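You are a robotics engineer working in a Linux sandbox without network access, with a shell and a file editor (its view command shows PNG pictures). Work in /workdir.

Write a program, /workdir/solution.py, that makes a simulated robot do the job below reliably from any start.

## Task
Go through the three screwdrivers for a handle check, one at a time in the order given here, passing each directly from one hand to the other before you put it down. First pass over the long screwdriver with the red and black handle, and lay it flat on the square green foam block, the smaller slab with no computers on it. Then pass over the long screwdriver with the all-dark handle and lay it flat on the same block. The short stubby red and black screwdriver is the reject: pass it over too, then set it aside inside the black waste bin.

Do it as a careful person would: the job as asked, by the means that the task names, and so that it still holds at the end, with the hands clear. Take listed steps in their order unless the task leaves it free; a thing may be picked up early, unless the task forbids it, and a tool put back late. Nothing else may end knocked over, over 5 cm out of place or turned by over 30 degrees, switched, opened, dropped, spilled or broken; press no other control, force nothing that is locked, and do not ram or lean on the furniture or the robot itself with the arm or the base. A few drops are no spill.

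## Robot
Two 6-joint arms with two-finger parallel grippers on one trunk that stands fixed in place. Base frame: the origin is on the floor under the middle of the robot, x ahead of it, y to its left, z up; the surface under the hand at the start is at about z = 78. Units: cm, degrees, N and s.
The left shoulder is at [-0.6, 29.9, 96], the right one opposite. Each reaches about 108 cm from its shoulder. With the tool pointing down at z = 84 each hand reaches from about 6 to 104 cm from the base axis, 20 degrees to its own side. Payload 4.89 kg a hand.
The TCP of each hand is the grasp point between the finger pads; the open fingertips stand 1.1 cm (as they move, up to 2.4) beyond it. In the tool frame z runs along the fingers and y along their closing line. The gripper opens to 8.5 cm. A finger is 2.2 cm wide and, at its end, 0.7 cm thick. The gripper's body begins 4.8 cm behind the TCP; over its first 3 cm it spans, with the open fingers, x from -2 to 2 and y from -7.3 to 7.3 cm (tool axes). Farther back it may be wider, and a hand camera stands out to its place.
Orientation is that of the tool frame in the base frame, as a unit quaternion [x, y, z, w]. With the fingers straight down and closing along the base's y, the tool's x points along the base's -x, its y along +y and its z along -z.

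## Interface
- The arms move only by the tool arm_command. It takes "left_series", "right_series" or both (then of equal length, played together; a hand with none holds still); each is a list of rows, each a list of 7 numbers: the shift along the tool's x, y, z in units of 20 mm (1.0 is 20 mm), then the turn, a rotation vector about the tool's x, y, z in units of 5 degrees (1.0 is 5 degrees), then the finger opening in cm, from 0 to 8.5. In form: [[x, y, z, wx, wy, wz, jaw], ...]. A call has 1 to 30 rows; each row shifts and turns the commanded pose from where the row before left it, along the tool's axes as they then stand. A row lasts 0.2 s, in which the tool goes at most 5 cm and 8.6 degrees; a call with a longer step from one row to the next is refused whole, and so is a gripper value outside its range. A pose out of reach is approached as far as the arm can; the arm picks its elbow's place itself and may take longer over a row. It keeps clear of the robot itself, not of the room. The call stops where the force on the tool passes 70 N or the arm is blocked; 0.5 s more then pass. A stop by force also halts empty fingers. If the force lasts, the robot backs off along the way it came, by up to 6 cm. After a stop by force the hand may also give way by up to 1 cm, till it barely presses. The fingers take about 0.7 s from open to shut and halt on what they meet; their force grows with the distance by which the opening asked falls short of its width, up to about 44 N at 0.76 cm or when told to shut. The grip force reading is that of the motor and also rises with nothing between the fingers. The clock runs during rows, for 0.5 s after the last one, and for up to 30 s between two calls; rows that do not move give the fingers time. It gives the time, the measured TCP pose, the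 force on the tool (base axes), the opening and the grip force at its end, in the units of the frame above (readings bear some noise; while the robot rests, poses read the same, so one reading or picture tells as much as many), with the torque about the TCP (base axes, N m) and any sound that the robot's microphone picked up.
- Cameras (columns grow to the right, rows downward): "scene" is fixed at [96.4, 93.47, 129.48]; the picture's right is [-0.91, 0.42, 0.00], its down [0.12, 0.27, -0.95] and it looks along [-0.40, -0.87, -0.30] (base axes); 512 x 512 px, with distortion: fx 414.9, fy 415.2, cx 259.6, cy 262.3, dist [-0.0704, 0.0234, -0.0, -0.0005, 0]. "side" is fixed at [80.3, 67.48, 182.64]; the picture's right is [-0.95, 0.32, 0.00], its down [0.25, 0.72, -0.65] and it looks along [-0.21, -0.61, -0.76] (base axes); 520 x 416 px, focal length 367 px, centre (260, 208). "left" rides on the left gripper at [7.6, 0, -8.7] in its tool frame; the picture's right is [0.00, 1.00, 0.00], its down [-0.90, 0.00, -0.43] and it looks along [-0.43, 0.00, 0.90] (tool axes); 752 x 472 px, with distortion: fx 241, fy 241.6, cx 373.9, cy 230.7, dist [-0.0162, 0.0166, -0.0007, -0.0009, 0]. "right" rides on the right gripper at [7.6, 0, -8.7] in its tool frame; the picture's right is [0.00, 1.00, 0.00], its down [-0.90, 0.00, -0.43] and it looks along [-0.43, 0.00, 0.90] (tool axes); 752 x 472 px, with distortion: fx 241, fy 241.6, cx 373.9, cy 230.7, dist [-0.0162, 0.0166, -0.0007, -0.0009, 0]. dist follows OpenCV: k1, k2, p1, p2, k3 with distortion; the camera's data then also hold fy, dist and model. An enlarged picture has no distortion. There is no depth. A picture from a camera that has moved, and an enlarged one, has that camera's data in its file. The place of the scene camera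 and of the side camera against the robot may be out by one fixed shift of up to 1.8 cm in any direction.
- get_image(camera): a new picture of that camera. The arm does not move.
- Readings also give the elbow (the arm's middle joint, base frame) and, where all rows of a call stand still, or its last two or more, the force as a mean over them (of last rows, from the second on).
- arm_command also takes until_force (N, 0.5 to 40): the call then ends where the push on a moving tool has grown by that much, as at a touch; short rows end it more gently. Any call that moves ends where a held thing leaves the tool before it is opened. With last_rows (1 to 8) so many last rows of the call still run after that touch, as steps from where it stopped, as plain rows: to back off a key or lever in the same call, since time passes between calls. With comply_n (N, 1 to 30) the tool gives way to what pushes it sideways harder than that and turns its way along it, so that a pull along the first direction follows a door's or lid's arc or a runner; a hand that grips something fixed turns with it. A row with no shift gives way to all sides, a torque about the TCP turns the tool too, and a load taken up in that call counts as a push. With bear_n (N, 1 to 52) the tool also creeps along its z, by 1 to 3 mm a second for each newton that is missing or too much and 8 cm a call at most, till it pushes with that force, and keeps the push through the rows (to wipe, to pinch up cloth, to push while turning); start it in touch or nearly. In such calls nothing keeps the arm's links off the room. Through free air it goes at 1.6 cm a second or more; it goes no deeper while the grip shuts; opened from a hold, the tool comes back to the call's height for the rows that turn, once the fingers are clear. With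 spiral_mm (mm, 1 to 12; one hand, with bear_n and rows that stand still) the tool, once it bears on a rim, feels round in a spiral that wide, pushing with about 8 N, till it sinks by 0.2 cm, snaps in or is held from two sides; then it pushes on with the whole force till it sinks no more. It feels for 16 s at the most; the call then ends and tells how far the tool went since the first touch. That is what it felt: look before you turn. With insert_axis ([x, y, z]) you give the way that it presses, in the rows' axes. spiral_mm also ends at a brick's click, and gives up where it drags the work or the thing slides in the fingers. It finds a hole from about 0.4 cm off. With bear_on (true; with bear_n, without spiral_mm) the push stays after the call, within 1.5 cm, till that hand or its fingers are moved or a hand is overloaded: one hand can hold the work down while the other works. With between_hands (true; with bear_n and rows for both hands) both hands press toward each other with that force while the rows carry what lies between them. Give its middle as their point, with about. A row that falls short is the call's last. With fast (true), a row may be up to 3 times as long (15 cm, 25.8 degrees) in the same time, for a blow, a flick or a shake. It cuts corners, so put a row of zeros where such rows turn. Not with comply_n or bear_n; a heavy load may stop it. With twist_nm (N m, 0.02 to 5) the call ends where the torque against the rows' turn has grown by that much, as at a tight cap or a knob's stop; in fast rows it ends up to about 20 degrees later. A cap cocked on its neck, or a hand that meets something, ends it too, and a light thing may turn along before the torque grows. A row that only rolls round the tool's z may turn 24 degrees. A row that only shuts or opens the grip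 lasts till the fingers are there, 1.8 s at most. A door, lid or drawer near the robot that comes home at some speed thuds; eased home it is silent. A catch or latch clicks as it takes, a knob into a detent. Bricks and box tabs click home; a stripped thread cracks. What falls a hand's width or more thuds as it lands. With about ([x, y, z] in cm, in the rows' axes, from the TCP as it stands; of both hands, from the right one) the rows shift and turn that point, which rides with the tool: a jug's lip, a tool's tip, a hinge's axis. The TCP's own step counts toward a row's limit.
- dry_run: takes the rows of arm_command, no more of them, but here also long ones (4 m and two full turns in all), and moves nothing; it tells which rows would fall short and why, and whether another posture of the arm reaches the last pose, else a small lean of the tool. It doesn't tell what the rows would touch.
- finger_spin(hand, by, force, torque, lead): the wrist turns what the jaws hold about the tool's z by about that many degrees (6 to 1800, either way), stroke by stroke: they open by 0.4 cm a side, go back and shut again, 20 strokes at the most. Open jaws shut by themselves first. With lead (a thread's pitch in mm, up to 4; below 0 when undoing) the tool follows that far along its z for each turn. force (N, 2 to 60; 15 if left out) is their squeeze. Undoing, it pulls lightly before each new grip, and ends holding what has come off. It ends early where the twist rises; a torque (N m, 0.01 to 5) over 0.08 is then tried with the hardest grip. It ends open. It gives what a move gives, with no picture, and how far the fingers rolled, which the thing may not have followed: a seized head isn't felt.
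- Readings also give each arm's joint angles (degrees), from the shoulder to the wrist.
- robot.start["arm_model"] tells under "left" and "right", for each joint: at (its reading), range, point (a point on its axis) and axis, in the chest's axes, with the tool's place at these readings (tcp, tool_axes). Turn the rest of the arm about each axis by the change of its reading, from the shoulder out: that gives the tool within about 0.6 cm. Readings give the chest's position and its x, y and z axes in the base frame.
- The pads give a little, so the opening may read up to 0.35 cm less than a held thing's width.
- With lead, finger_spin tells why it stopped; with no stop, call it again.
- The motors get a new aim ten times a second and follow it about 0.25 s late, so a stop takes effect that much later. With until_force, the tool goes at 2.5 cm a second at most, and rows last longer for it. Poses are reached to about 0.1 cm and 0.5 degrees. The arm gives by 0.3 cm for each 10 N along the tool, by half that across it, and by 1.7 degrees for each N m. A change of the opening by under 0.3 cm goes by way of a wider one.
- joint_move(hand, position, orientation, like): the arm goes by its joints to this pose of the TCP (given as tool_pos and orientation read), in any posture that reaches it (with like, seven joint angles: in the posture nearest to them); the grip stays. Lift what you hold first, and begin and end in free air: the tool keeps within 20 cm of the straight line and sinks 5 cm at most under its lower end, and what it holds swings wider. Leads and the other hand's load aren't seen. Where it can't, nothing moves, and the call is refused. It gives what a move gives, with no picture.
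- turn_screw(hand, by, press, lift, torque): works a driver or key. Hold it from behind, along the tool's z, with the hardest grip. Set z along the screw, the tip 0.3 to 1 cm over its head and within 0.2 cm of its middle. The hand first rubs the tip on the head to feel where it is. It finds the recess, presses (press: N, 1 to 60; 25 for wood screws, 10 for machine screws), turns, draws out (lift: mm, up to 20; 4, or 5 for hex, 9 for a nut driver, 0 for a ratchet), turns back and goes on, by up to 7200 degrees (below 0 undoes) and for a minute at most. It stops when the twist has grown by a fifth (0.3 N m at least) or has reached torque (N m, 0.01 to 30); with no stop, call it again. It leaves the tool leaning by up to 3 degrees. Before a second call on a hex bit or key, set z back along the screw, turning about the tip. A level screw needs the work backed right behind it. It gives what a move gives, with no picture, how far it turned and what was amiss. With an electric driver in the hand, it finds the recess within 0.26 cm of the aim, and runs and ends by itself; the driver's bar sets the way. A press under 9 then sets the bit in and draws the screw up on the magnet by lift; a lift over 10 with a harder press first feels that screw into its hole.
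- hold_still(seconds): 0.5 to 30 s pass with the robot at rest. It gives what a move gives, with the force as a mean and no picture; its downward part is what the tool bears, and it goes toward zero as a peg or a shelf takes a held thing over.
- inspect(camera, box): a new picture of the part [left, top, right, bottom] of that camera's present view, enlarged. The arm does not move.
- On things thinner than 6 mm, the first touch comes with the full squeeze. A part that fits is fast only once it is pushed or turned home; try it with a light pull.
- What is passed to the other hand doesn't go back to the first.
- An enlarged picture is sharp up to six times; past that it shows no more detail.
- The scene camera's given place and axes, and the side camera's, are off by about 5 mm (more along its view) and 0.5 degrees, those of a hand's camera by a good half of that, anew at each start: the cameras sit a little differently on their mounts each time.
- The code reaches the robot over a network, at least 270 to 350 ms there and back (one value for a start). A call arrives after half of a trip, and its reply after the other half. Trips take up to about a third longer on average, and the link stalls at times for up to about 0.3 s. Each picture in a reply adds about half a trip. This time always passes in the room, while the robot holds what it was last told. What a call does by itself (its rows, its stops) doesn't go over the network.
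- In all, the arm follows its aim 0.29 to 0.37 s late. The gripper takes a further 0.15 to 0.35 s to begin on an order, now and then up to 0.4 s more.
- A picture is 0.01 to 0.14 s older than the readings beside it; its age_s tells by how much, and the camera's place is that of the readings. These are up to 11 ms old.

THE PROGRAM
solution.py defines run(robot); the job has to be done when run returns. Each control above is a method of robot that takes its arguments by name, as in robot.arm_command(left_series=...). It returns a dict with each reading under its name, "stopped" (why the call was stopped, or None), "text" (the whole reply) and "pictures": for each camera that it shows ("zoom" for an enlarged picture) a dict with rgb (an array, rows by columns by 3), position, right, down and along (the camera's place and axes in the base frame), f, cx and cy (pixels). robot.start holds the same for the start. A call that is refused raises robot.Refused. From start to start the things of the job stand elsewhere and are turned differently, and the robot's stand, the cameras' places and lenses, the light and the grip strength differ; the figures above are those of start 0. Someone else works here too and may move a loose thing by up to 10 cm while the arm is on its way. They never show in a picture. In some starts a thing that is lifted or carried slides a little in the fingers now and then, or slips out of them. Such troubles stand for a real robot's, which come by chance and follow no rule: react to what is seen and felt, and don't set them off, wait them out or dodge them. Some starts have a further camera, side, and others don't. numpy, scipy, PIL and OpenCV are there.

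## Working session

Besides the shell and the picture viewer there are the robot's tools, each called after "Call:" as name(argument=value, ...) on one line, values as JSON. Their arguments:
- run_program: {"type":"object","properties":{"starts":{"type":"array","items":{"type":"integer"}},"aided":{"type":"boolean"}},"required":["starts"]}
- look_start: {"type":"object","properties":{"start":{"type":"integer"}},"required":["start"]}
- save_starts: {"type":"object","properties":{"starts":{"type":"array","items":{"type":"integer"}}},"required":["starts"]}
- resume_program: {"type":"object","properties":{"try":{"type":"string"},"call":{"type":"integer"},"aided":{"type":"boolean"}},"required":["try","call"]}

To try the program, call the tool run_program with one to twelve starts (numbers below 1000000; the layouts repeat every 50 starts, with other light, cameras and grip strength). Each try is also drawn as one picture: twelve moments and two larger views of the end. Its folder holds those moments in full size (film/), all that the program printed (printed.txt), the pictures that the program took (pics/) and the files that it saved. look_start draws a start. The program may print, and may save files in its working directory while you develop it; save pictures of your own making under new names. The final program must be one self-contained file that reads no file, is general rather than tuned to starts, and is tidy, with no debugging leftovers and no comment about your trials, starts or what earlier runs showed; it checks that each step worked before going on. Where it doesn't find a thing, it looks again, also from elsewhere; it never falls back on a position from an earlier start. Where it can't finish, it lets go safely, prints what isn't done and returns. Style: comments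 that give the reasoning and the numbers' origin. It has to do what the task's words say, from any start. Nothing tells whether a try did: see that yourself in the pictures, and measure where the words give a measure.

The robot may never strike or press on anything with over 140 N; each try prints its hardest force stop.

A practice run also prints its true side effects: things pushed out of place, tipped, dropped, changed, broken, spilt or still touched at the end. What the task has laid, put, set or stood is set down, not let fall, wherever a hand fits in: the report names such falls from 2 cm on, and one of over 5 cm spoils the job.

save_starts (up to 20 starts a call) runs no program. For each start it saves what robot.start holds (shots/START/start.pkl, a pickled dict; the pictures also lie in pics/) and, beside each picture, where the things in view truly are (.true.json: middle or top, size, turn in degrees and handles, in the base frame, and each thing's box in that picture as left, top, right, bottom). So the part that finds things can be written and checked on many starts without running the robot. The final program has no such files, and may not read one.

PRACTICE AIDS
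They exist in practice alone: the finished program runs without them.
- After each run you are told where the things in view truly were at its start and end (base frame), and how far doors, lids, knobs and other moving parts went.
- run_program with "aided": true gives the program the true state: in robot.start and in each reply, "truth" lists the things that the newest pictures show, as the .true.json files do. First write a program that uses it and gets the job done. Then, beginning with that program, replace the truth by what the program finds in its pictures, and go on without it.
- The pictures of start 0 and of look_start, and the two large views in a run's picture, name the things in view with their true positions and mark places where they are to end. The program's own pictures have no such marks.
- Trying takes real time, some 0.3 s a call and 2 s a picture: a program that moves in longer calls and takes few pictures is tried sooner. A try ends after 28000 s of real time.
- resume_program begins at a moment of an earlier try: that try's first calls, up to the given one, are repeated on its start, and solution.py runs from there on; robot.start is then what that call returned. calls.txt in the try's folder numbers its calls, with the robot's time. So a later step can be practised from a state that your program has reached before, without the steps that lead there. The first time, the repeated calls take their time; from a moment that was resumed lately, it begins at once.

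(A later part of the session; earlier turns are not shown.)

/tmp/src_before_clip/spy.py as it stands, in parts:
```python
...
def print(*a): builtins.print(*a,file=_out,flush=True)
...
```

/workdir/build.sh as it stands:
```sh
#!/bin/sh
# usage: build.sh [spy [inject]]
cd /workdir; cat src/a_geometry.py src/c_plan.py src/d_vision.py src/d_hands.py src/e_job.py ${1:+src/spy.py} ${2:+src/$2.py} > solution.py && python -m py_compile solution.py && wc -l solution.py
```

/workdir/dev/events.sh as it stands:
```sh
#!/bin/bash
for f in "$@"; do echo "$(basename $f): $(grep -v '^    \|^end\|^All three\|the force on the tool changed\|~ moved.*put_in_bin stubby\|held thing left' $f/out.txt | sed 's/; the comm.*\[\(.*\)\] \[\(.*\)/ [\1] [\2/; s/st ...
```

Call:
run_program(starts=[151,25,32,169,260,186,202,280,261,229,287,233], aided=true)

```text
start 151: the program ran to its end; ended at 421 s after 157 calls; force stops 0; side effects: none; picture: runs/028_start151/film.png
truly, at the start (base frame, cm): flat screwdriver middle [69.6, 32.5, 79.5], turned -86.0 degrees; foam block middle [87.3, -2.5, 79.2], turned -78.0 degrees; cross screwdriver middle [63.0, -32.0, 79.5], turned 90.0 degrees; stubby screwdriver middle [60.0, -7.7, 79.6], turned 18.0 degrees; waste bin middle [80.9, -35.9, 91.5], turned 171.0 degrees
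truly, at the end (base frame, cm): flat screwdriver middle [85.9, 0.6, 82.0], turned -178.0 degrees; foam block middle [87.2, -2.4, 79.2], turned -78.0 degrees; cross screwdriver middle [85.1, -5.8, 82.0], turned 178.0 degrees; stubby screwdriver middle [75.3, -37.4, 81.8], turned -149.0 degrees; waste bin middle [80.9, -35.9, 91.5], turned 171.0 degrees; network cable middle [55.3, 14.6, 78.3]
truly, parts that move: power strip switch turns from -11 (shut) to 11 (open) degrees: -11 at the start, -11 to -11 on the way, -11 at the end; node 1 cooling fan turns from 0 (shut) to 360 (open) degrees: -0 at the start, -0 to -0 on the way, -0 at the end; yellow cable a-end plug latch turns from 0 (shut) to 4 (open) degrees: -0 at the start, -0 to -0 on the way, -0 at the end; yellow cable b-end plug latch turns from 0 (shut) to 4 (open) degrees: -0 at the start, -0 to -0 on the way, -0 at the end; charge level button slides from 0 (shut) to 1 (open) mm: -0 at the start, -0 to -0 on the way, -0 at the end; node 1 power button slides from 0 (shut) to 1 (open) mm: -0 at the start, -0 to -0 on the way, -0 at the end

start 25: the program ran to its end; ended at 366 s after 137 calls; force stops 0; side effects: none; picture: runs/028_start25/film.png
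truly, at the start (base frame, cm): flat screwdriver middle [58.3, 40.3, 79.5], turned -31.0 degrees; foam block middle [83.6, -3.3, 79.2], turned -18.0 degrees; cross screwdriver middle [56.8, -32.1, 79.5], turned -116.0 degrees; stubby screwdriver middle [46.9, -7.6, 79.6], turned 32.0 degrees; waste bin middle [83.1, -30.8, 91.5], turned 176.0 degrees
truly, at the end (base frame, cm): flat screwdriver middle [84.2, 0.3, 82.0], turned 150.0 degrees; foam block middle [83.6, -3.3, 79.2], turned -18.0 degrees; cross screwdriver middle [81.2, -5.9, 82.0], turned 150.0 degrees; stubby screwdriver middle [77.9, -33.1, 81.7], turned -140.0 degrees; waste bin middle [83.1, -30.8, 91.5], turned 176.0 degrees; network cable middle [50.3, 19.6, 78.3]
truly, parts that move: grey cable a-end plug latch turns from 0 (shut) to 4 (open) degrees: -0 at the start, -0 to -0 on the way, -0 at the end; yellow cable a-end plug latch turns from 0 (shut) to 4 (open) degrees: -0 at the start, -0 to -0 on the way, -0 at the end; yellow cable b-end plug latch turns from 0 (shut) to 4 (open) degrees: -0 at the start, -0 to -0 on the way, -0 at the end; charge level button slides from 0 (shut) to 1 (open) mm: -0 at the start, -0 to -0 on the way, -0 at the end; monitor power button slides from 0 (shut) to 2 (open) mm: -0 at the start, -0 to -0 on the way, -0 at the end

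start 32: the program ran to its end; ended at 385 s after 140 calls; force stops 0; side effects: none; picture: runs/028_start32/film.png
truly, at the start (base frame, cm): flat screwdriver middle [58.8, 34.2, 79.5], turned 103.0 degrees; foam block middle [62.9, 10.5, 79.2], turned 177.0 degrees; cross screwdriver middle [53.3, -24.8, 79.5], turned -171.0 degrees; stubby screwdriver middle [46.6, -5.2, 79.6], turned 47.0 degrees; waste bin middle [79.2, -26.5, 91.5], turned -102.0 degrees
truly, at the end (base frame, cm): flat screwdriver middle [60.5, 13.9, 82.0], turned 73.0 degrees; foam block middle [63.0, 10.6, 79.2], turned 177.0 degrees; cross screwdriver middle [66.9, 11.6, 82.0], turned 73.0 degrees; stubby screwdriver middle [74.8, -29.5, 81.2], turned -136.0 degrees; waste bin middle [79.2, -26.5, 91.5], turned -101.0 degrees; network cable middle [45.3, 19.6, 78.3]
truly, parts that move: yellow cable a-end plug latch turns from 0 (shut) to 4 (open) degrees: -0 at the start, -0 to -0 on the way, -0 at the end; node 1 power button slides from 0 (shut) to 1 (open) mm: -0 at the start, -0 to -0 on the way, -0 at the end; yellow cable b-end plug latch turns from 0 (shut) to 4 (open) degrees: -0 at the start, -0 to -0 on the way, -0 at the end; charge level button slides from 0 (shut) to 1 (open) mm: -0 at the start, -0 to -0 on the way, -0 at the end

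start 169: the program ran to its end; ended at 385 s after 138 calls; force stops 0; side effects: none; picture: runs/028_start169/film.png
truly, at the start (base frame, cm): flat screwdriver middle [57.9, 41.7, 79.5], turned 161.0 degrees; foam block middle [67.4, 18.8, 79.2], turned 89.0 degrees; cross screwdriver middle [55.4, -27.6, 79.5], turned 152.0 degrees; stubby screwdriver middle [48.2, -7.2, 79.6], turned 15.0 degrees; waste bin middle [79.7, -22.1, 91.5], turned 179.0 degrees
truly, at the end (base frame, cm): flat screwdriver middle [65.7, 23.1, 82.0], turned 166.0 degrees; foam block middle [67.3, 18.8, 79.2], turned 89.0 degrees; cross screwdriver middle [66.6, 16.2, 82.0], turned -11.0 degrees; stubby screwdriver middle [76.4, -25.2, 79.7], turned -113.0 degrees; waste bin middle [79.7, -22.1, 91.5], turned 179.0 degrees; network cable middle [50.3, 19.6, 78.3]
truly, parts that move: node 1 cooling fan turns from 0 (shut) to 360 (open) degrees: -0 at the start, -0 to -0 on the way, -0 at the end; yellow cable b-end plug latch turns from 0 (shut) to 4 (open) degrees: -0 at the start, -0 to -0 on the way, -0 at the end; yellow cable a-end plug latch turns from 0 (shut) to 4 (open) degrees: -0 at the start, -0 to -0 on the way, -0 at the end; monitor power button slides from 0 (shut) to 2 (open) mm: -0 at the start, -0 to -0 on the way, -0 at the end

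start 260: the program ran to its end; ended at 361 s after 134 calls; force stops 0; side effects: none; picture: runs/028_start260/film.png
truly, at the start (base frame, cm): flat screwdriver middle [63.0, 31.0, 79.5], turned 90.0 degrees; foam block middle [85.6, -6.8, 79.2], turned 165.0 degrees; cross screwdriver middle [63.4, -23.5, 79.5], turned 87.0 degrees; stubby screwdriver middle [53.0, -16.5, 79.6], turned 37.0 degrees; waste bin middle [81.4, -41.4, 91.5], turned -5.0 degrees
truly, at the end (base frame, cm): flat screwdriver middle [85.6, -3.2, 82.0], turned 152.0 degrees; foam block middle [85.5, -6.6, 79.2], turned 165.0 degrees; cross screwdriver middle [84.8, -10.1, 82.0], turned -27.0 degrees; stubby screwdriver middle [75.8, -41.6, 81.9], turned -163.0 degrees; waste bin middle [81.4, -41.4, 91.5], turned -5.0 degrees
truly, parts that move: yellow cable a-end plug latch turns from 0 (shut) to 4 (open) degrees: -0 at the start, -0 to -0 on the way, -0 at the end; node 1 power button slides from 0 (shut) to 1 (open) mm: -0 at the start, -0 to -0 on the way, -0 at the end; charge level button slides from 0 (shut) to 1 (open) mm: -0 at the start, -0 to -0 on the way, -0 at the end; yellow cable b-end plug latch turns from 0 (shut) to 4 (open) degrees: -0 at the start, -0 to -0 on the way, -0 at the end; monitor power button slides from 0 (shut) to 2 (open) mm: -0 at the start, -0 to -0 on the way, -0 at the end

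start 186: the program ran to its end; ended at 394 s after 149 calls; force stops 0; side effects: none; picture: runs/028_start186/film.png
truly, at the start (base frame, cm): flat screwdriver middle [63.0, 36.0, 79.5], turned 90.0 degrees; foam block middle [70.3, 4.7, 79.2], turned -93.0 degrees; cross screwdriver middle [55.7, -33.9, 79.5], turned -86.0 degrees; stubby screwdriver middle [45.7, -7.3, 79.6], turned 2.0 degrees; waste bin middle [78.8, -29.0, 91.5], turned -147.0 degrees
truly, at the end (base frame, cm): flat screwdriver middle [69.8, 8.6, 82.0], turned 163.0 degrees; foam block middle [70.2, 4.8, 79.2], turned -93.0 degrees; cross screwdriver middle [68.1, 1.9, 82.0], turned 163.0 degrees; stubby screwdriver middle [74.1, -31.8, 81.4], turned -137.0 degrees; waste bin middle [78.8, -29.0, 91.5], turned -147.0 degrees; network cable middle [50.3, 14.6, 78.3]
truly, parts that move: node 1 power button slides from 0 (shut) to 1 (open) mm: -0 at the start, -0 to -0 on the way, -0 at the end; node 1 cooling fan turns from 0 (shut) to 360 (open) degrees: -0 at the start, -0 to -0 on the way, -0 at the end; yellow cable a-end plug latch turns from 0 (shut) to 4 (open) degrees: -0 at the start, -0 to -0 on the way, -0 at the end; yellow cable b-end plug latch turns from 0 (shut) to 4 (open) degrees: -0 at the start, -0 to -0 on the way, -0 at the end; charge level button slides from 0 (shut) to 1 (open) mm: -0 at the start, -0 to -0 on the way, -0 at the end; monitor power button slides from 0 (shut) to 2 (open) mm: -0 at the start, -0 to -0 on the way, -0 at the end

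start 202: the program ran to its end; ended at 413 s after 150 calls; force stops 0; side effects: none; picture: runs/028_start202/film.png
truly, at the start (base frame, cm): flat screwdriver middle [55.0, 38.2, 79.5], turned -171.0 degrees; foam block middle [73.2, 9.2, 79.2], turned 128.0 degrees; cross screwdriver middle [59.8, -43.1, 79.5], turned 50.0 degrees; stubby screwdriver middle [49.9, -16.6, 79.6], turned 161.0 degrees; waste bin middle [84.2, -28.1, 91.5], turned 78.0 degrees
truly, at the end (base frame, cm): flat screwdriver middle [70.0, 11.3, 82.0], turned -154.0 degrees; foam block middle [73.2, 9.2, 79.2], turned 128.0 degrees; cross screwdriver middle [75.9, 6.6, 82.0], turned 22.0 degrees; stubby screwdriver middle [79.8, -31.1, 81.1], turned -137.0 degrees; waste bin middle [84.2, -28.1, 91.5], turned 78.0 degrees; network cable middle [50.3, 14.6, 78.3]
truly, parts that move: node 1 cooling fan turns from 0 (shut) to 360 (open) degrees: -0 at the start, -0 to -0 on the way, -0 at the end; yellow cable a-end plug latch turns from 0 (shut) to 4 (open) degrees: -0 at the start, -0 to -0 on the way, -0 at the end; yellow cable b-end plug latch turns from 0 (shut) to 4 (open) degrees: -0 at the start, -0 to -0 on the way, -0 at the end; node 1 power button slides from 0 (shut) to 1 (open) mm: -0 at the start, -0 to -0 on the way, -0 at the end; charge level button slides from 0 (shut) to 1 (open) mm: -0 at the start, -0 to -0 on the way, -0 at the end

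start 280: the program ran to its end; ended at 358 s after 135 calls; force stops 0; side effects: none; picture: runs/028_start280/film.png
truly, at the start (base frame, cm): flat screwdriver middle [56.0, 34.9, 79.5], turned 74.0 degrees; foam block middle [66.9, -1.7, 79.2], turned -29.0 degrees; cross screwdriver middle [53.2, -26.5, 79.5], turned -17.0 degrees; stubby screwdriver middle [42.6, -10.8, 79.6], turned -71.0 degrees; waste bin middle [77.0, -30.0, 91.5], turned 90.0 degrees
truly, at the end (base frame, cm): flat screwdriver middle [63.0, -0.3, 82.0], turned -132.0 degrees; foam block middle [66.9, -1.6, 79.2], turned -29.0 degrees; cross screwdriver middle [69.6, -2.7, 82.0], turned 49.0 degrees; stubby screwdriver middle [72.5, -32.5, 81.1], turned -137.0 degrees; waste bin middle [77.0, -30.0, 91.5], turned 90.0 degrees; network cable middle [45.3, 14.6, 78.3]
truly, parts that move: yellow cable a-end plug latch turns from 0 (shut) to 4 (open) degrees: -0 at the start, -0 to -0 on the way, -0 at the end; node 1 power button slides from 0 (shut) to 1 (open) mm: -0 at the start, -0 to -0 on the way, -0 at the end; yellow cable b-end plug latch turns from 0 (shut) to 4 (open) degrees: -0 at the start, -0 to -0 on the way, -0 at the end; charge level button slides from 0 (shut) to 1 (open) mm: -0 at the start, -0 to -0 on the way, -0 at the end

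start 261: the program ran to its end; ended at 385 s after 143 calls; force stops 0; side effects: none; picture: runs/028_start261/film.png
truly, at the start (base frame, cm): flat screwdriver middle [43.2, 34.5, 79.5], turned -41.0 degrees; foam block middle [78.4, -6.2, 79.2], turned 40.0 degrees; cross screwdriver middle [55.7, -21.1, 79.5], turned -89.0 degrees; stubby screwdriver middle [39.9, -17.4, 79.6], turned -133.0 degrees; waste bin middle [77.7, -44.3, 91.5], turned -106.0 degrees
truly, at the end (base frame, cm): flat screwdriver middle [75.8, -9.3, 82.0], turned -66.0 degrees; foam block middle [78.5, -6.2, 79.2], turned 40.0 degrees; cross screwdriver middle [80.7, -4.2, 82.0], turned 117.0 degrees; stubby screwdriver middle [72.2, -45.2, 81.6], turned -158.0 degrees; waste bin middle [77.7, -44.3, 91.5], turned -106.0 degrees
truly, parts that move: grey cable a-end plug latch turns from 0 (shut) to 4 (open) degrees: -0 at the start, -0 to -0 on the way, -0 at the end; node 1 power button slides from 0 (shut) to 1 (open) mm: -0 at the start, -0 to -0 on the way, -0 at the end; charge level button slides from 0 (shut) to 1 (open) mm: -0 at the start, -0 to -0 on the way, -0 at the end; yellow cable a-end plug latch turns from 0 (shut) to 4 (open) degrees: -0 at the start, -0 to -0 on the way, -0 at the end; yellow cable b-end plug latch turns from 0 (shut) to 4 (open) degrees: -0 at the start, -0 to -0 on the way, -0 at the end; monitor power button slides from 0 (shut) to 2 (open) mm: -0 at the start, -0 to -0 on the way, -0 at the end

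start 229: the program ran to its end; ended at 366 s after 132 calls; force stops 0; side effects: none; picture: runs/028_start229/film.png
truly, at the start (base frame, cm): flat screwdriver middle [57.9, 35.8, 79.5], turned -152.0 degrees; foam block middle [78.9, -7.0, 79.2], turned 158.0 degrees; cross screwdriver middle [58.2, -46.5, 79.5], turned -100.0 degrees; stubby screwdriver middle [50.2, -25.5, 79.6], turned 172.0 degrees; waste bin middle [81.2, -43.4, 91.5], turned -128.0 degrees
truly, at the end (base frame, cm): flat screwdriver middle [79.9, -3.9, 82.0], turned 146.0 degrees; foam block middle [78.9, -7.0, 79.2], turned 158.0 degrees; cross screwdriver middle [75.9, -9.2, 82.0], turned 144.0 degrees; stubby screwdriver middle [76.1, -45.0, 81.4], turned -148.0 degrees; waste bin middle [81.2, -43.4, 91.5], turned -128.0 degrees
truly, parts that move: power strip switch turns from -11 (shut) to 11 (open) degrees: -11 at the start, -11 to -11 on the way, -11 at the end; node 1 cooling fan turns from 0 (shut) to 360 (open) degrees: -0 at the start, -0 to -0 on the way, -0 at the end; yellow cable a-end plug latch turns from 0 (shut) to 4 (open) degrees: -0 at the start, -0 to -0 on the way, -0 at the end; yellow cable b-end plug latch turns from 0 (shut) to 4 (open) degrees: -0 at the start, -0 to -0 on the way, -0 at the end; charge level button slides from 0 (shut) to 1 (open) mm: -0 at the start, -0 to -0 on the way, -0 at the end; monitor power button slides from 0 (shut) to 2 (open) mm: -0 at the start, -0 to -0 on the way, -0 at the end

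start 287: the program ran to its end; ended at 364 s after 139 calls; force stops 0; side effects: none; picture: runs/028_start287/film.png
truly, at the start (base frame, cm): flat screwdriver middle [63.0, 36.0, 79.5], turned 90.0 degrees; foam block middle [74.7, 9.4, 79.2], turned 75.0 degrees; cross screwdriver middle [58.0, -32.0, 79.5], turned 90.0 degrees; stubby screwdriver middle [50.2, -21.6, 79.6], turned 65.0 degrees; waste bin middle [76.5, -29.5, 91.5], turned -92.0 degrees
truly, at the end (base frame, cm): flat screwdriver middle [74.7, 12.7, 82.0], turned 153.0 degrees; foam block middle [74.7, 9.5, 79.2], turned 75.0 degrees; cross screwdriver middle [70.9, 7.1, 82.0], turned 150.0 degrees; stubby screwdriver middle [71.7, -32.1, 81.5], turned -135.0 degrees; waste bin middle [76.5, -29.5, 91.5], turned -92.0 degrees; network cable middle [50.3, 14.6, 78.3]
truly, parts that move: node 1 power button slides from 0 (shut) to 1 (open) mm: -0 at the start, -0 to -0 on the way, -0 at the end; yellow cable b-end plug latch turns from 0 (shut) to 4 (open) degrees: -0 at the start, -0 to -0 on the way, -0 at the end; yellow cable a-end plug latch turns from 0 (shut) to 4 (open) degrees: -0 at the start, -0 to -0 on the way, -0 at the end; node 1 cooling fan turns from 0 (shut) to 360 (open) degrees: -0 at the start, -0 to -0 on the way, -0 at the end; charge level button slides from 0 (shut) to 1 (open) mm: -0 at the start, -0 to -0 on the way, -0 at the end

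start 233: the program ran to its end; ended at 391 s after 142 calls; force stops 0; side effects: none; picture: runs/028_start233/film.png
truly, at the start (base frame, cm): flat screwdriver middle [63.3, 29.7, 79.5], turned -87.0 degrees; foam block middle [74.6, -0.8, 79.2], turned -15.0 degrees; cross screwdriver middle [59.9, -36.2, 79.5], turned -88.0 degrees; stubby screwdriver middle [48.5, -24.3, 79.6], turned 156.0 degrees; waste bin middle [75.7, -29.3, 91.5], turned -93.0 degrees
truly, at the end (base frame, cm): flat screwdriver middle [71.4, 1.7, 82.0], turned 64.0 degrees; foam block middle [74.6, -0.8, 79.2], turned -15.0 degrees; cross screwdriver middle [76.7, -3.0, 82.0], turned -119.0 degrees; stubby screwdriver middle [70.2, -31.1, 81.8], turned -142.0 degrees; waste bin middle [75.7, -29.3, 91.5], turned -92.0 degrees; network cable middle [50.3, 14.6, 78.3]
truly, parts that move: node 1 cooling fan turns from 0 (shut) to 360 (open) degrees: -0 at the start, -0 to -0 on the way, -0 at the end; yellow cable a-end plug latch turns from 0 (shut) to 4 (open) degrees: -0 at the start, -0 to -0 on the way, -0 at the end; yellow cable b-end plug latch turns from 0 (shut) to 4 (open) degrees: -0 at the start, -0 to -0 on the way, -0 at the end; charge level button slides from 0 (shut) to 1 (open) mm: -0 at the start, -0 to -0 on the way, -0 at the end
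```

```bash
cd /workdir && dev/events.sh runs/028_start* | cut -c1-500; cat > dev/margins.py <<'EOF'
import sys,re,numpy as np
M={'cand':[],'fit':[],'held':[],'block':[]}
for r in sys.argv[1:]:
    for l in open(r+'/out.txt'):
        w=l.split()
        if w and w[0] in M:
            m=re.search(r' [me](\d\.\d\d)',l)
            if m: M[w[0]].append((float(m.group(1)),r[-3:],l.strip()[:110]))
for k,v in M.items():
    v.sort(); print(k,len(v),np.percentile([x[0] for x in v],[0,5,50,100]))
    for x in v[:3]: print('    ',x[1],x[2])
EOF
python dev/margins.py runs/028_start*; grep -h "^end" runs/028_start*/out.txt | grep -o "'\(flat\|cross\)': ([^)]*)" | awk -F, '{print $NF}' | sort | uniq -c
```

```text
028_start151: hole -8.0 tilt 0|hole -20.0 tilt 0|doubt 56 pick cross| ~100 stubby [54.1, -5.9, 79.6] 13.0 0| ~101 stubby [52.4, -5.5, 79.6] 10.0 0|doubt 101 pick stubby|STUBBY: it isn't where it was seen|
028_start169: hole -10.0 tilt 0|hole -10.0 tilt 0|
028_start186: hole -10.0 tilt 0|hole -4.0 tilt 0| ~53 cross [47.6, -39.3, 79.5] -92.0 0|doubt 54 pick cross|DARK: it isn't where it was seen|hole -8.0 tilt 0|
028_start202: hole -8.0 tilt 0|hole -14.0 tilt 0| ~54 cross [62.2, -37.9, 79.5] 51.0 0|doubt 55 pick cross|DARK: it isn't where it was seen|hole -22.0 tilt 0|
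028_start229: hole -8.0 tilt 0|hole -8.0 tilt 0|
028_start233: hole -8.0 tilt 0|hole -8.0 tilt 0|
028_start25: hole -8.0 tilt 0|hole -6.0 tilt 0|
028_start260: hole -10.0 tilt 0|hole -8.0 tilt 0|
028_start261: hole -8.0 tilt 0|hole -6.0 tilt 0|
028_start280: hole -8.0 tilt 0|hole -8.0 tilt 0|
028_start287: hole -10.0 tilt 0|hole -18.0 tilt 0|doubt 56 pick cross|
028_start32: hole -10.0 tilt 0|hole -8.0 tilt 0|
cand 91 [0.37 0.99 1.09 1.14]
     261 cand 5 flat e0.37 0.34 0.27 sh 0.16 0.2 [ 95.5 -18.6   0.1 -62.9   0.2]
     261 cand 8 flat e0.41 0.27 0.21 sh 0.32 0.43 [107.  -31.8   0.1  -7.7   0.1]
     261 cand 7 flat e0.71 0.45 0.48 sh 0.18 0.6 [ 48.  -27.6  -0.  -48.7   0. ]
fit 44 [0.01  0.416 0.835 0.92 ]
     151 fit 103 pick stubby/seen_again m0.01 c0.01 [ 6.9 -3.4 -0.   5.2  0.1]
     186 fit 56 pick cross/seen_again m0.02 c0.02 [ 7.6  8.  -0.9  5.8 -0. ]
     202 fit 57 pick cross/seen_again m0.38 c0.46 [-5.5 -1.7 -0.  20.2  0.3]
held 72 [0.72   0.7355 0.8    0.89  ]
     t32 held 30 pass_over flat/check_hold m0.72 fit [-0.8 -0.1  0.1 -0.4 -1.2] plan [-1.1 -0.1  0.5 -0.4  1.8]
     151 held 126 pass_over stubby/check_hold m0.73 fit [-0.   0.1  0.1 -6.1 -6.4] plan [-0.1  0.1  0.1 -3.7 -3.3]
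     169 held 22 pass_over flat/check_hold m0.73 fit [-0.1  0.  -0.3  1.8  0.7] plan [-0.8  0.   0.2  1.8  0.5]
block 24 [0.79   0.8215 0.88   0.92  ]
     t32 block 80 m0.79 [-0.14 -0.68] 1.1
     233 block 82 m0.82 [0.18 0.32] 0.3
     280 block 75 m0.83 [ 0.13 -0.16] -1.5
     23  0)
      1  22)
```

```bash
cd /workdir && ./build.sh && grep -n "truth\|open(\|pickle\|import " solution.py; sed -n '/^def burnt_out/,/^def project/p;/^def wood_colour/,/^def hand_boxes/p;/^class View/,/def blocked/p' solution.py
```

```text
1566 solution.py
11:import functools
12:import itertools
13:from collections import namedtuple
15:import cv2
16:import numpy as np
17:from scipy.optimize import least_squares
18:from scipy.spatial.transform import Rotation, Slerp
def burnt_out(picture):
    """1 where red is cut off at the top of its range; on wood and foam it is the first to be."""
    return soft((cv2.GaussianBlur(picture["rgb"][..., 0].astype(np.float32), (0, 0), 0.8) - 249) / 1.5)


def project(picture, points):
def wood_colour(picture):
    """The camera's rendering of the desk, most of whose middle is bare."""
    x, y = np.meshgrid(np.arange(50.0, 72.0), np.arange(-30.0, 40.0))
    pixels, seen = project(picture, np.dstack([x, y, np.full_like(x, DESK)]))
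    u, v = pixels[seen].astype(int).T
    colours = log_colours(picture)
    light, _, b = np.median(colours[v, u], axis=0)
    # The middle may be over-exposed, so red is read off all that isn't and that is otherwise like it.
    unlike = np.abs(colours[..., 0] - light) / 0.4 + np.abs(colours[..., 2] - b) / 0.05 + 2 * burnt_out(picture)
    return np.array([light, np.median(colours[unlike < 1, 1]), b])


def hand_boxes(opening):
class View:
    """A picture, with how red, dark and green each pixel is, and what of the robot is in it."""

    def __init__(self, picture, wood, camera, hands):
        """hands: for each hand, its pose, its opening and its arm's balls."""
        self.picture, self.camera, self.hands = picture, camera, hands
        self.origin = np.array(picture["position"], float)
        # Against wood, (light, a, b) measure about (-0.5, 0.55, -0.2) on the red
        # plastic, (-0.7, -0.08, -0.23) on the grips and (0.25, -0.27, -0.06) on the
        # foam. Wood itself lies along a = b / 2, and gets warmer in deep shade.
        self.tones = (log_colours(picture) - wood).astype(np.float32)
        light, a, b = self.tones.transpose(2, 0, 1)
        tint = a - b / 2
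        red = soft((tint - 0.25) / 0.04) * soft((light + 2.0) / 0.1)
        green = (soft((-0.13 - tint) / 0.025) * soft((b + 0.2) / 0.03) * soft((0.25 - b) / 0.04)
                 * soft((light + 1.5) / 0.1))
        # Where red is cut off, blue alone tells: up to 0.2 on wood, 0.25 to 0.65 on the foam, more on white.
        blue = light - b
        green += burnt_out(picture) * (soft((blue - 0.23) / 0.015) * soft((0.7 - blue) / 0.03) - green)
        grey = soft((-0.115 - b + 0.16 * np.maximum(0, -0.6 - light)) / 0.025) * soft((-0.1 - light) / 0.06)
        dark = np.maximum(grey, soft((-1.7 - light) / 0.1)) * (1 - red) * (1 - green)
        self.colours = np.dstack([red, dark, green]).astype(np.float32)

    def blocked(self, rays, bin_xy):
```

View /workdir/runs/028_start261/film.png

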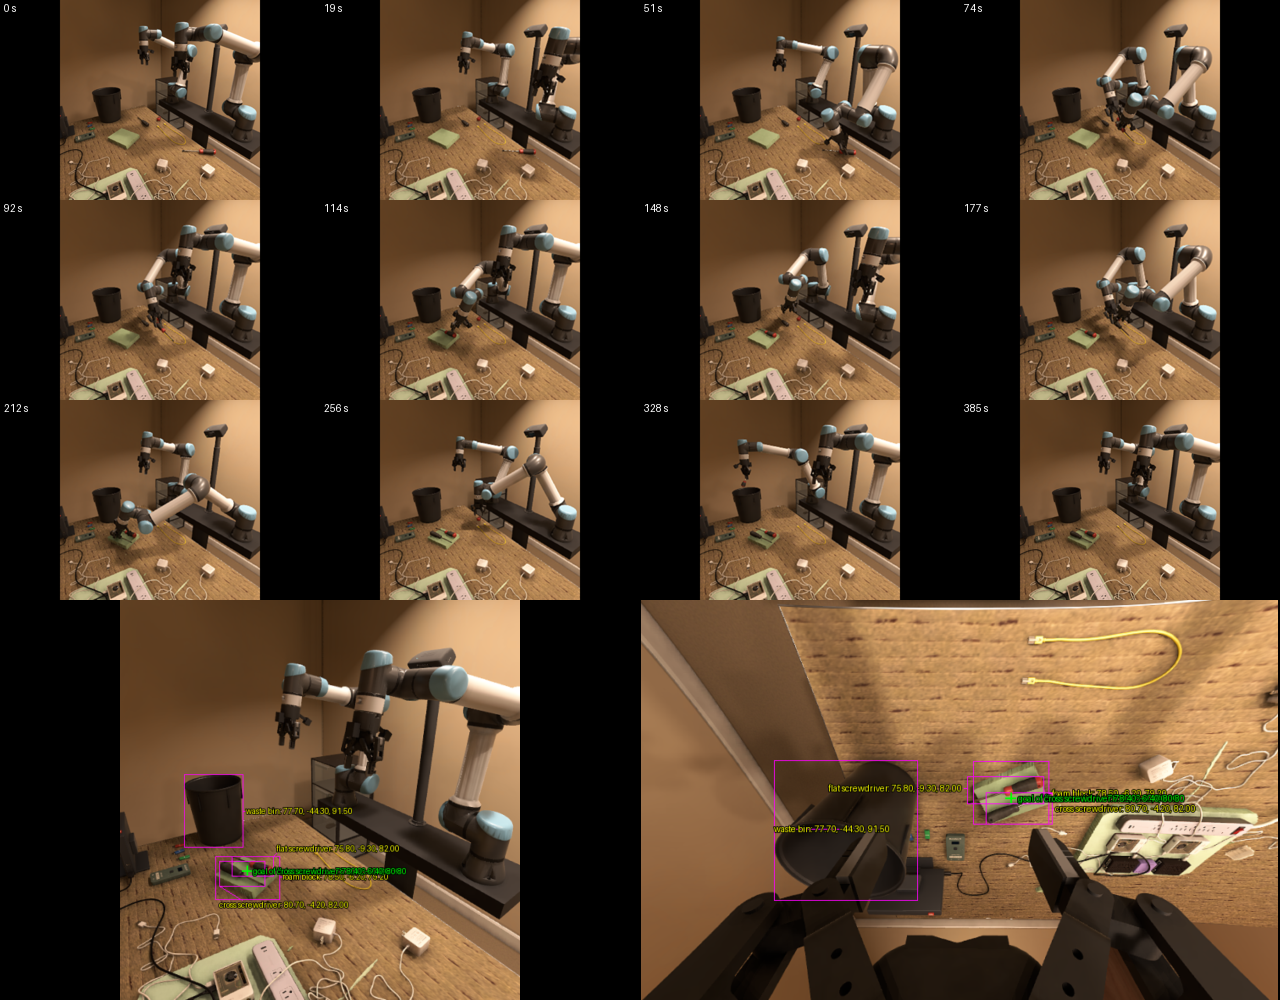

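Call:
run_program(starts=[40,41,42,43,44,45,46,47,48,49])

```text
start 40: the program ran to its end; ended at 373 s after 139 calls; force stops 0; side effects: none; picture: runs/029_start40/film.png
truly, at the start (base frame, cm): flat screwdriver middle [58.3, 38.3, 79.5], turned 77.0 degrees; foam block middle [70.1, 0.6, 79.2], turned -30.0 degrees; cross screwdriver middle [45.7, -37.8, 79.5], turned -109.0 degrees; stubby screwdriver middle [43.6, -19.0, 79.6], turned -135.0 degrees; waste bin middle [72.0, -29.4, 91.5], turned 12.0 degrees
truly, at the end (base frame, cm): flat screwdriver middle [68.2, 3.7, 82.0], turned 48.0 degrees; foam block middle [70.2, 0.6, 79.2], turned -30.0 degrees; cross screwdriver middle [73.4, -1.0, 82.0], turned 44.0 degrees; stubby screwdriver middle [67.2, -32.5, 81.6], turned -134.0 degrees; waste bin middle [72.0, -29.4, 91.5], turned 12.0 degrees; network cable middle [45.3, 19.6, 78.3]
truly, parts that move: yellow cable a-end plug latch turns from 0 (shut) to 4 (open) degrees: -0 at the start, -0 to -0 on the way, -0 at the end; node 1 power button slides from 0 (shut) to 1 (open) mm: -0 at the start, -0 to -0 on the way, -0 at the end; yellow cable b-end plug latch turns from 0 (shut) to 4 (open) degrees: -0 at the start, -0 to -0 on the way, -0 at the end; charge level button slides from 0 (shut) to 1 (open) mm: -0 at the start, -0 to -0 on the way, -0 at the end
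All three were passed over; the long ones lie on the block, the stubby is in the bin.

start 41: the program ran to its end; ended at 352 s after 134 calls; force stops 0; side effects: none; picture: runs/029_start41/film.png
truly, at the start (base frame, cm): flat screwdriver middle [52.1, 34.4, 79.5], turned -178.0 degrees; foam block middle [62.4, 6.0, 79.2], turned 170.0 degrees; cross screwdriver middle [53.3, -31.8, 79.5], turned 55.0 degrees; stubby screwdriver middle [47.8, -15.3, 79.6], turned 116.0 degrees; waste bin middle [77.9, -40.5, 91.5], turned -12.0 degrees
truly, at the end (base frame, cm): flat screwdriver middle [58.5, 6.6, 82.0], turned -116.0 degrees; foam block middle [62.4, 6.0, 79.2], turned 170.0 degrees; cross screwdriver middle [65.6, 5.5, 82.0], turned 67.0 degrees; stubby screwdriver middle [72.5, -41.3, 81.6], turned -155.0 degrees; waste bin middle [77.9, -40.5, 91.5], turned -12.0 degrees
truly, parts that move: node 1 cooling fan turns from 0 (shut) to 360 (open) degrees: -0 at the start, -0 to -0 on the way, -0 at the end; yellow cable b-end plug latch turns from 0 (shut) to 4 (open) degrees: -0 at the start, -0 to -0 on the way, -0 at the end; node 1 power button slides from 0 (shut) to 1 (open) mm: -0 at the start, -0 to -0 on the way, -0 at the end; yellow cable a-end plug latch turns from 0 (shut) to 4 (open) degrees: -0 at the start, -0 to -0 on the way, -0 at the end; monitor power button slides from 0 (shut) to 2 (open) mm: -0 at the start, -0 to -0 on the way, -0 at the end
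All three were passed over; the long ones lie on the block, the stubby is in the bin.

start 42: the program ran to its end; ended at 387 s after 151 calls; force stops 0; side effects: none; picture: runs/029_start42/film.png
truly, at the start (base frame, cm): flat screwdriver middle [65.1, 28.1, 79.5], turned 90.0 degrees; foam block middle [75.9, -0.6, 79.2], turned -160.0 degrees; cross screwdriver middle [54.1, -35.0, 79.5], turned 107.0 degrees; stubby screwdriver middle [47.7, -19.2, 79.6], turned -25.0 degrees; waste bin middle [79.0, -36.0, 91.5], turned -151.0 degrees
truly, at the end (base frame, cm): flat screwdriver middle [73.0, 0.1, 81.7], turned 94.0 degrees; foam block middle [75.9, -0.5, 79.2], turned -160.0 degrees; cross screwdriver middle [79.1, 1.3, 82.0], turned 96.0 degrees; stubby screwdriver middle [73.9, -38.6, 81.7], turned -137.0 degrees; waste bin middle [79.0, -36.0, 91.5], turned -151.0 degrees; network cable middle [50.3, 14.6, 78.3]
truly, parts that move: yellow cable b-end plug latch turns from 0 (shut) to 4 (open) degrees: -0 at the start, -0 to -0 on the way, -0 at the end; yellow cable a-end plug latch turns from 0 (shut) to 4 (open) degrees: -0 at the start, -0 to -0 on the way, -0 at the end; node 1 power button slides from 0 (shut) to 1 (open) mm: -0 at the start, -0 to -0 on the way, -0 at the end; charge level button slides from 0 (shut) to 1 (open) mm: -0 at the start, -0 to -0 on the way, -0 at the end
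long red and black screwdriver: it slipped out of the left hand
All three were passed over; the long ones lie on the block, the stubby is in the bin.

start 43: the program ran to its end; ended at 384 s after 147 calls; force stops 0; side effects: none; picture: runs/029_start43/film.png
truly, at the start (base frame, cm): flat screwdriver middle [62.2, 28.6, 79.5], turned 162.0 degrees; foam block middle [81.8, -2.9, 79.2], turned -104.0 degrees; cross screwdriver middle [63.6, -31.9, 79.5], turned 146.0 degrees; stubby screwdriver middle [60.5, -15.2, 79.6], turned -137.0 degrees; waste bin middle [91.0, -35.9, 91.5], turned -178.0 degrees
truly, at the end (base frame, cm): flat screwdriver middle [82.6, 0.4, 82.0], turned 152.0 degrees; foam block middle [81.8, -2.8, 79.2], turned -104.0 degrees; cross screwdriver middle [81.2, -6.5, 82.0], turned -28.0 degrees; stubby screwdriver middle [85.7, -37.8, 81.5], turned -141.0 degrees; waste bin middle [91.0, -35.9, 91.5], turned -178.0 degrees
truly, parts that move: node 1 cooling fan turns from 0 (shut) to 360 (open) degrees: -0 at the start, -0 to -0 on the way, -0 at the end; yellow cable b-end plug latch turns from 0 (shut) to 4 (open) degrees: -0 at the start, -0 to -0 on the way, -0 at the end; yellow cable a-end plug latch turns from 0 (shut) to 4 (open) degrees: -0 at the start, -0 to -0 on the way, -0 at the end; charge level button slides from 0 (shut) to 1 (open) mm: -0 at the start, -0 to -0 on the way, -0 at the end; node 1 power button slides from 0 (shut) to 1 (open) mm: -0 at the start, -0 to -0 on the way, -0 at the end
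stubby screwdriver: it isn't where it was seen
All three were passed over; the long ones lie on the block, the stubby is in the bin.

start 44: the program ran to its end; ended at 410 s after 155 calls; force stops 0; side effects: none; picture: runs/029_start44/film.png
truly, at the start (base frame, cm): flat screwdriver middle [63.0, 31.0, 79.5], turned 90.0 degrees; foam block middle [81.8, -5.6, 79.2], turned -131.0 degrees; cross screwdriver middle [57.5, -44.0, 79.5], turned -110.0 degrees; stubby screwdriver middle [47.0, -28.9, 79.6], turned -110.0 degrees; waste bin middle [83.9, -40.9, 91.5], turned 97.0 degrees
truly, at the end (base frame, cm): flat screwdriver middle [83.5, -2.4, 81.8], turned 129.0 degrees; foam block middle [81.7, -5.6, 79.2], turned -131.0 degrees; cross screwdriver middle [78.5, -6.9, 82.0], turned 123.0 degrees; stubby screwdriver middle [78.1, -41.5, 81.9], turned -159.0 degrees; waste bin middle [83.9, -40.9, 91.5], turned 97.0 degrees
truly, parts that move: yellow cable a-end plug latch turns from 0 (shut) to 4 (open) degrees: -0 at the start, -0 to -0 on the way, -0 at the end; node 1 power button slides from 0 (shut) to 1 (open) mm: -0 at the start, -0 to -0 on the way, -0 at the end; yellow cable b-end plug latch turns from 0 (shut) to 4 (open) degrees: -0 at the start, -0 to -0 on the way, -0 at the end; charge level button slides from 0 (shut) to 1 (open) mm: -0 at the start, -0 to -0 on the way, -0 at the end; monitor power button slides from 0 (shut) to 2 (open) mm: -0 at the start, -0 to -0 on the way, -0 at the end
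long red and black screwdriver: it slipped out of the left hand
All three were passed over; the long ones lie on the block, the stubby is in the bin.

start 45: the program ran to its end; ended at 363 s after 135 calls; force stops 0; side effects: none; picture: runs/029_start45/film.png
truly, at the start (base frame, cm): flat screwdriver middle [47.9, 35.5, 79.5], turned 171.0 degrees; foam block middle [65.4, 15.0, 79.2], turned -139.0 degrees; cross screwdriver middle [53.0, -37.5, 79.5], turned 57.0 degrees; stubby screwdriver middle [41.7, -21.3, 79.6], turned 170.0 degrees; waste bin middle [77.5, -39.7, 91.5], turned -93.0 degrees
truly, at the end (base frame, cm): flat screwdriver middle [61.8, 14.9, 82.0], turned 117.0 degrees; foam block middle [65.4, 15.0, 79.2], turned -139.0 degrees; cross screwdriver middle [68.1, 18.1, 82.0], turned 115.0 degrees; stubby screwdriver middle [72.2, -41.5, 81.5], turned -147.0 degrees; waste bin middle [77.5, -39.7, 91.5], turned -93.0 degrees; network cable middle [45.3, 14.6, 78.3]
truly, parts that move: node 1 cooling fan turns from 0 (shut) to 360 (open) degrees: -0 at the start, -0 to -0 on the way, -0 at the end; yellow cable a-end plug latch turns from 0 (shut) to 4 (open) degrees: -0 at the start, -0 to -0 on the way, -0 at the end; yellow cable b-end plug latch turns from 0 (shut) to 4 (open) degrees: -0 at the start, -0 to -0 on the way, -0 at the end; monitor power button slides from 0 (shut) to 2 (open) mm: -0 at the start, -0 to -0 on the way, -0 at the end; charge level button slides from 0 (shut) to 1 (open) mm: -0 at the start, -0 to -0 on the way, -0 at the end
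All three were passed over; the long ones lie on the block, the stubby is in the bin.

start 46: the program ran to its end; ended at 356 s after 134 calls; force stops 0; side effects: none; picture: runs/029_start46/film.png
truly, at the start (base frame, cm): flat screwdriver middle [63.0, 36.0, 79.5], turned 90.0 degrees; foam block middle [75.7, 4.5, 79.2], turned 85.0 degrees; cross screwdriver middle [50.5, -36.7, 79.5], turned -175.0 degrees; stubby screwdriver middle [47.6, -25.1, 79.6], turned 20.0 degrees; waste bin middle [79.4, -31.1, 91.5], turned 78.0 degrees
truly, at the end (base frame, cm): flat screwdriver middle [75.0, 8.0, 82.0], turned 163.0 degrees; foam block middle [75.8, 4.5, 79.2], turned 85.0 degrees; cross screwdriver middle [74.9, 0.4, 82.0], turned -22.0 degrees; stubby screwdriver middle [74.4, -33.4, 81.5], turned -140.0 degrees; waste bin middle [79.4, -31.1, 91.5], turned 78.0 degrees; network cable middle [50.3, 14.6, 78.3]
truly, parts that move: node 1 power button slides from 0 (shut) to 1 (open) mm: -0 at the start, -0 to -0 on the way, -0 at the end; node 1 cooling fan turns from 0 (shut) to 360 (open) degrees: -0 at the start, -0 to -0 on the way, -0 at the end; yellow cable b-end plug latch turns from 0 (shut) to 4 (open) degrees: -0 at the start, -0 to -0 on the way, -0 at the end; yellow cable a-end plug latch turns from 0 (shut) to 4 (open) degrees: -0 at the start, -0 to -0 on the way, -0 at the end; monitor power button slides from 0 (shut) to 2 (open) mm: -0 at the start, -0 to -0 on the way, -0 at the end
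All three were passed over; the long ones lie on the block, the stubby is in the bin.

start 47: the program ran to its end; ended at 366 s after 137 calls; force stops 0; side effects: none; picture: runs/029_start47/film.png
truly, at the start (base frame, cm): flat screwdriver middle [64.2, 37.8, 79.5], turned 97.0 degrees; foam block middle [84.1, -4.2, 79.2], turned -83.0 degrees; cross screwdriver middle [60.2, -32.7, 79.5], turned -75.0 degrees; stubby screwdriver middle [56.1, -9.2, 79.6], turned 11.0 degrees; waste bin middle [80.1, -37.3, 91.5], turned 79.0 degrees
truly, at the end (base frame, cm): flat screwdriver middle [82.0, -1.1, 82.0], turned 175.0 degrees; foam block middle [83.9, -4.1, 79.2], turned -83.0 degrees; cross screwdriver middle [81.7, -7.8, 82.0], turned 176.0 degrees; stubby screwdriver middle [76.6, -40.1, 79.3], turned -150.0 degrees; waste bin middle [80.1, -37.3, 91.5], turned 79.0 degrees; network cable middle [50.3, 14.6, 78.3]
truly, parts that move: yellow cable a-end plug latch turns from 0 (shut) to 4 (open) degrees: -0 at the start, -0 to -0 on the way, -0 at the end; node 1 power button slides from 0 (shut) to 1 (open) mm: -0 at the start, -0 to -0 on the way, -0 at the end; node 1 cooling fan turns from 0 (shut) to 360 (open) degrees: -0 at the start, -0 to -0 on the way, -0 at the end; yellow cable b-end plug latch turns from 0 (shut) to 4 (open) degrees: -0 at the start, -0 to -0 on the way, -0 at the end; charge level button slides from 0 (shut) to 1 (open) mm: -0 at the start, -0 to -0 on the way, -0 at the end
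All three were passed over; the long ones lie on the block, the stubby is in the bin.

start 48: the program ran to its end; ended at 349 s after 133 calls; force stops 0; side effects: none; picture: runs/029_start48/film.png
truly, at the start (base frame, cm): flat screwdriver middle [65.9, 35.7, 79.5], turned 92.0 degrees; foam block middle [75.1, 10.9, 79.2], turned -68.0 degrees; cross screwdriver middle [61.4, -25.8, 79.5], turned -80.0 degrees; stubby screwdriver middle [55.2, -9.2, 79.6], turned -175.0 degrees; waste bin middle [81.3, -32.0, 91.5], turned -13.0 degrees
truly, at the end (base frame, cm): flat screwdriver middle [73.7, 13.7, 82.0], turned -170.0 degrees; foam block middle [75.1, 10.9, 79.2], turned -68.0 degrees; cross screwdriver middle [74.4, 7.1, 82.0], turned -171.0 degrees; stubby screwdriver middle [75.9, -33.0, 81.6], turned -151.0 degrees; waste bin middle [81.3, -32.0, 91.5], turned -13.0 degrees; network cable middle [55.3, 14.6, 78.3]
truly, parts that move: yellow cable a-end plug latch turns from 0 (shut) to 4 (open) degrees: -0 at the start, -0 to -0 on the way, -0 at the end; node 1 power button slides from 0 (shut) to 1 (open) mm: -0 at the start, -0 to -0 on the way, -0 at the end; yellow cable b-end plug latch turns from 0 (shut) to 4 (open) degrees: -0 at the start, -0 to -0 on the way, -0 at the end; node 1 cooling fan turns from 0 (shut) to 360 (open) degrees: -0 at the start, -0 to -0 on the way, -0 at the end
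All three were passed over; the long ones lie on the block, the stubby is in the bin.

start 49: the program ran to its end; ended at 438 s after 165 calls; force stops 0; side effects: none; picture: runs/029_start49/film.png
truly, at the start (base frame, cm): flat screwdriver middle [63.0, 36.0, 79.5], turned 90.0 degrees; foam block middle [86.9, 2.8, 79.2], turned 3.0 degrees; cross screwdriver middle [58.0, -32.0, 79.5], turned 90.0 degrees; stubby screwdriver middle [51.0, -20.6, 79.6], turned -79.0 degrees; waste bin middle [75.1, -39.5, 91.5], turned 172.0 degrees
truly, at the end (base frame, cm): flat screwdriver middle [85.0, 6.0, 82.0], turned 172.0 degrees; foam block middle [86.6, 2.7, 79.2], turned 3.0 degrees; cross screwdriver middle [86.8, -1.0, 82.0], turned -9.0 degrees; stubby screwdriver middle [69.6, -41.2, 81.8], turned -150.0 degrees; waste bin middle [75.1, -39.5, 91.5], turned 172.0 degrees; network cable middle [50.3, 14.6, 78.3]
truly, parts that move: yellow cable a-end plug latch turns from 0 (shut) to 4 (open) degrees: -0 at the start, -0 to -0 on the way, -0 at the end; node 1 power button slides from 0 (shut) to 1 (open) mm: -0 at the start, -0 to -0 on the way, -0 at the end; yellow cable b-end plug latch turns from 0 (shut) to 4 (open) degrees: -0 at the start, -0 to -0 on the way, -0 at the end; charge level button slides from 0 (shut) to 1 (open) mm: -0 at the start, -0 to -0 on the way, -0 at the end; node 1 cooling fan turns from 0 (shut) to 360 (open) degrees: -0 at the start, -0 to -0 on the way, -0 at the end
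All three were passed over; the long ones lie on the block, the stubby is in the bin.
```

```bash
cd /workdir && cmp solution.py runs/029_start40/solution.py && echo "solution.py is the one that was tried"; ls runs/029_start49/film; ls runs/029_start49/pics | grep -c png; for s in 40 41 42 43 44 45 46 47 48 49; do echo "$s: $(tr '\n' '|' < runs/029_start$s/printed.txt)"; done; python - <<'EOF'
import numpy as np
from PIL import Image
ims=[]
for s in range(40,50):
    im=Image.open(f'runs/029_start{s}/film.png').convert('RGB'); ims.append(np.array(im.crop((640,600,1280,1000))))
Image.fromarray(np.vstack([np.hstack(ims[i:i+2]) for i in range(0,10,2)])).save('dev/end40.png')
# true end positions: long ones against the block's middle, the stubby against the bin's
E={40:((68.2,3.7),(73.4,-1.0),(70.2,0.6),(67.2,-32.5),(72.0,-29.4)),41:((58.5,6.6),(65.6,5.5),(62.4,6.0),(72.5,-41.3),(77.9,-40.5)),
42:((73.0,0.1),(79.1,1.3),(75.9,-0.5),(73.9,-38.6),(79.0,-36.0)),43:((82.6,0.4),(81.2,-6.5),(81.8,-2.8),(85.7,-37.8),(91.0,-35.9)),
44:((83.5,-2.4),(78.5,-6.9),(81.7,-5.6),(78.1,-41.5),(83.9,-40.9)),45:((61.8,14.9),(68.1,18.1),(65.4,15.0),(72.2,-41.5),(77.5,-39.7)),
46:((75.0,8.0),(74.9,0.4),(75.8,4.5),(74.4,-33.4),(79.4,-31.1)),47:((82.0,-1.1),(81.7,-7.8),(83.9,-4.1),(76.6,-40.1),(80.1,-37.3)),
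48:((73.7,13.7),(74.4,7.1),(75.1,10.9),(75.9,-33.0),(81.3,-32.0)),49:((85.0,6.0),(86.8,-1.0),(86.6,2.7),(69.6,-41.2),(75.1,-39.5))}
for s,(r,d,f,st,b) in E.items(): print(s,*['%.1f'%np.hypot(*np.subtract(p,q)) for p,q in ((r,f),(d,f),(st,b))])
EOF
cut -c1-90 runs/029_start49/calls.txt | sed -n '1,6p'; grep -n "inspect" runs/029_start49/calls.txt | cut -c1-70
```

```text
solution.py is the one that was tried
00_0s.png
01_27s.png
02_48s.png
03_72s.png
04_99s.png
05_126s.png
06_154s.png
07_197s.png
08_249s.png
09_313s.png
10_373s.png
11_438s.png
59
40: All three were passed over; the long ones lie on the block, the stubby is in the bin.|
41: All three were passed over; the long ones lie on the block, the stubby is in the bin.|
42: long red and black screwdriver: it slipped out of the left hand|All three were passed over; the long ones lie on the block, the stubby is in the bin.|
43: stubby screwdriver: it isn't where it was seen|All three were passed over; the long ones lie on the block, the stubby is in the bin.|
44: long red and black screwdriver: it slipped out of the left hand|All three were passed over; the long ones lie on the block, the stubby is in the bin.|
45: All three were passed over; the long ones lie on the block, the stubby is in the bin.|
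46: All three were passed over; the long ones lie on the block, the stubby is in the bin.|
47: All three were passed over; the long ones lie on the block, the stubby is in the bin.|
48: All three were passed over; the long ones lie on the block, the stubby is in the bin.|
49: All three were passed over; the long ones lie on the block, the stubby is in the bin.|
40 3.7 3.6 5.7
41 3.9 3.2 5.5
42 3.0 3.7 5.7
43 3.3 3.7 5.6
44 3.7 3.5 5.8
45 3.6 4.1 5.6
46 3.6 4.2 5.5
47 3.6 4.3 4.5
48 3.1 3.9 5.5
49 3.7 3.7 5.8
1 2.7 s arm_command
2 4.6 s arm_command
3 5.0 s get_image
4 5.6 s get_image
5 10.1 s inspect
6 13.7 s arm_command
5:5 10.1 s inspect
44:44 104.4 s inspect
47:47 112.0 s inspect
87:87 205.7 s inspect
90:90 212.4 s inspect
133:133 351.4 s inspect
162:162 429.9 s inspect
165:165 437.7 s inspect
```

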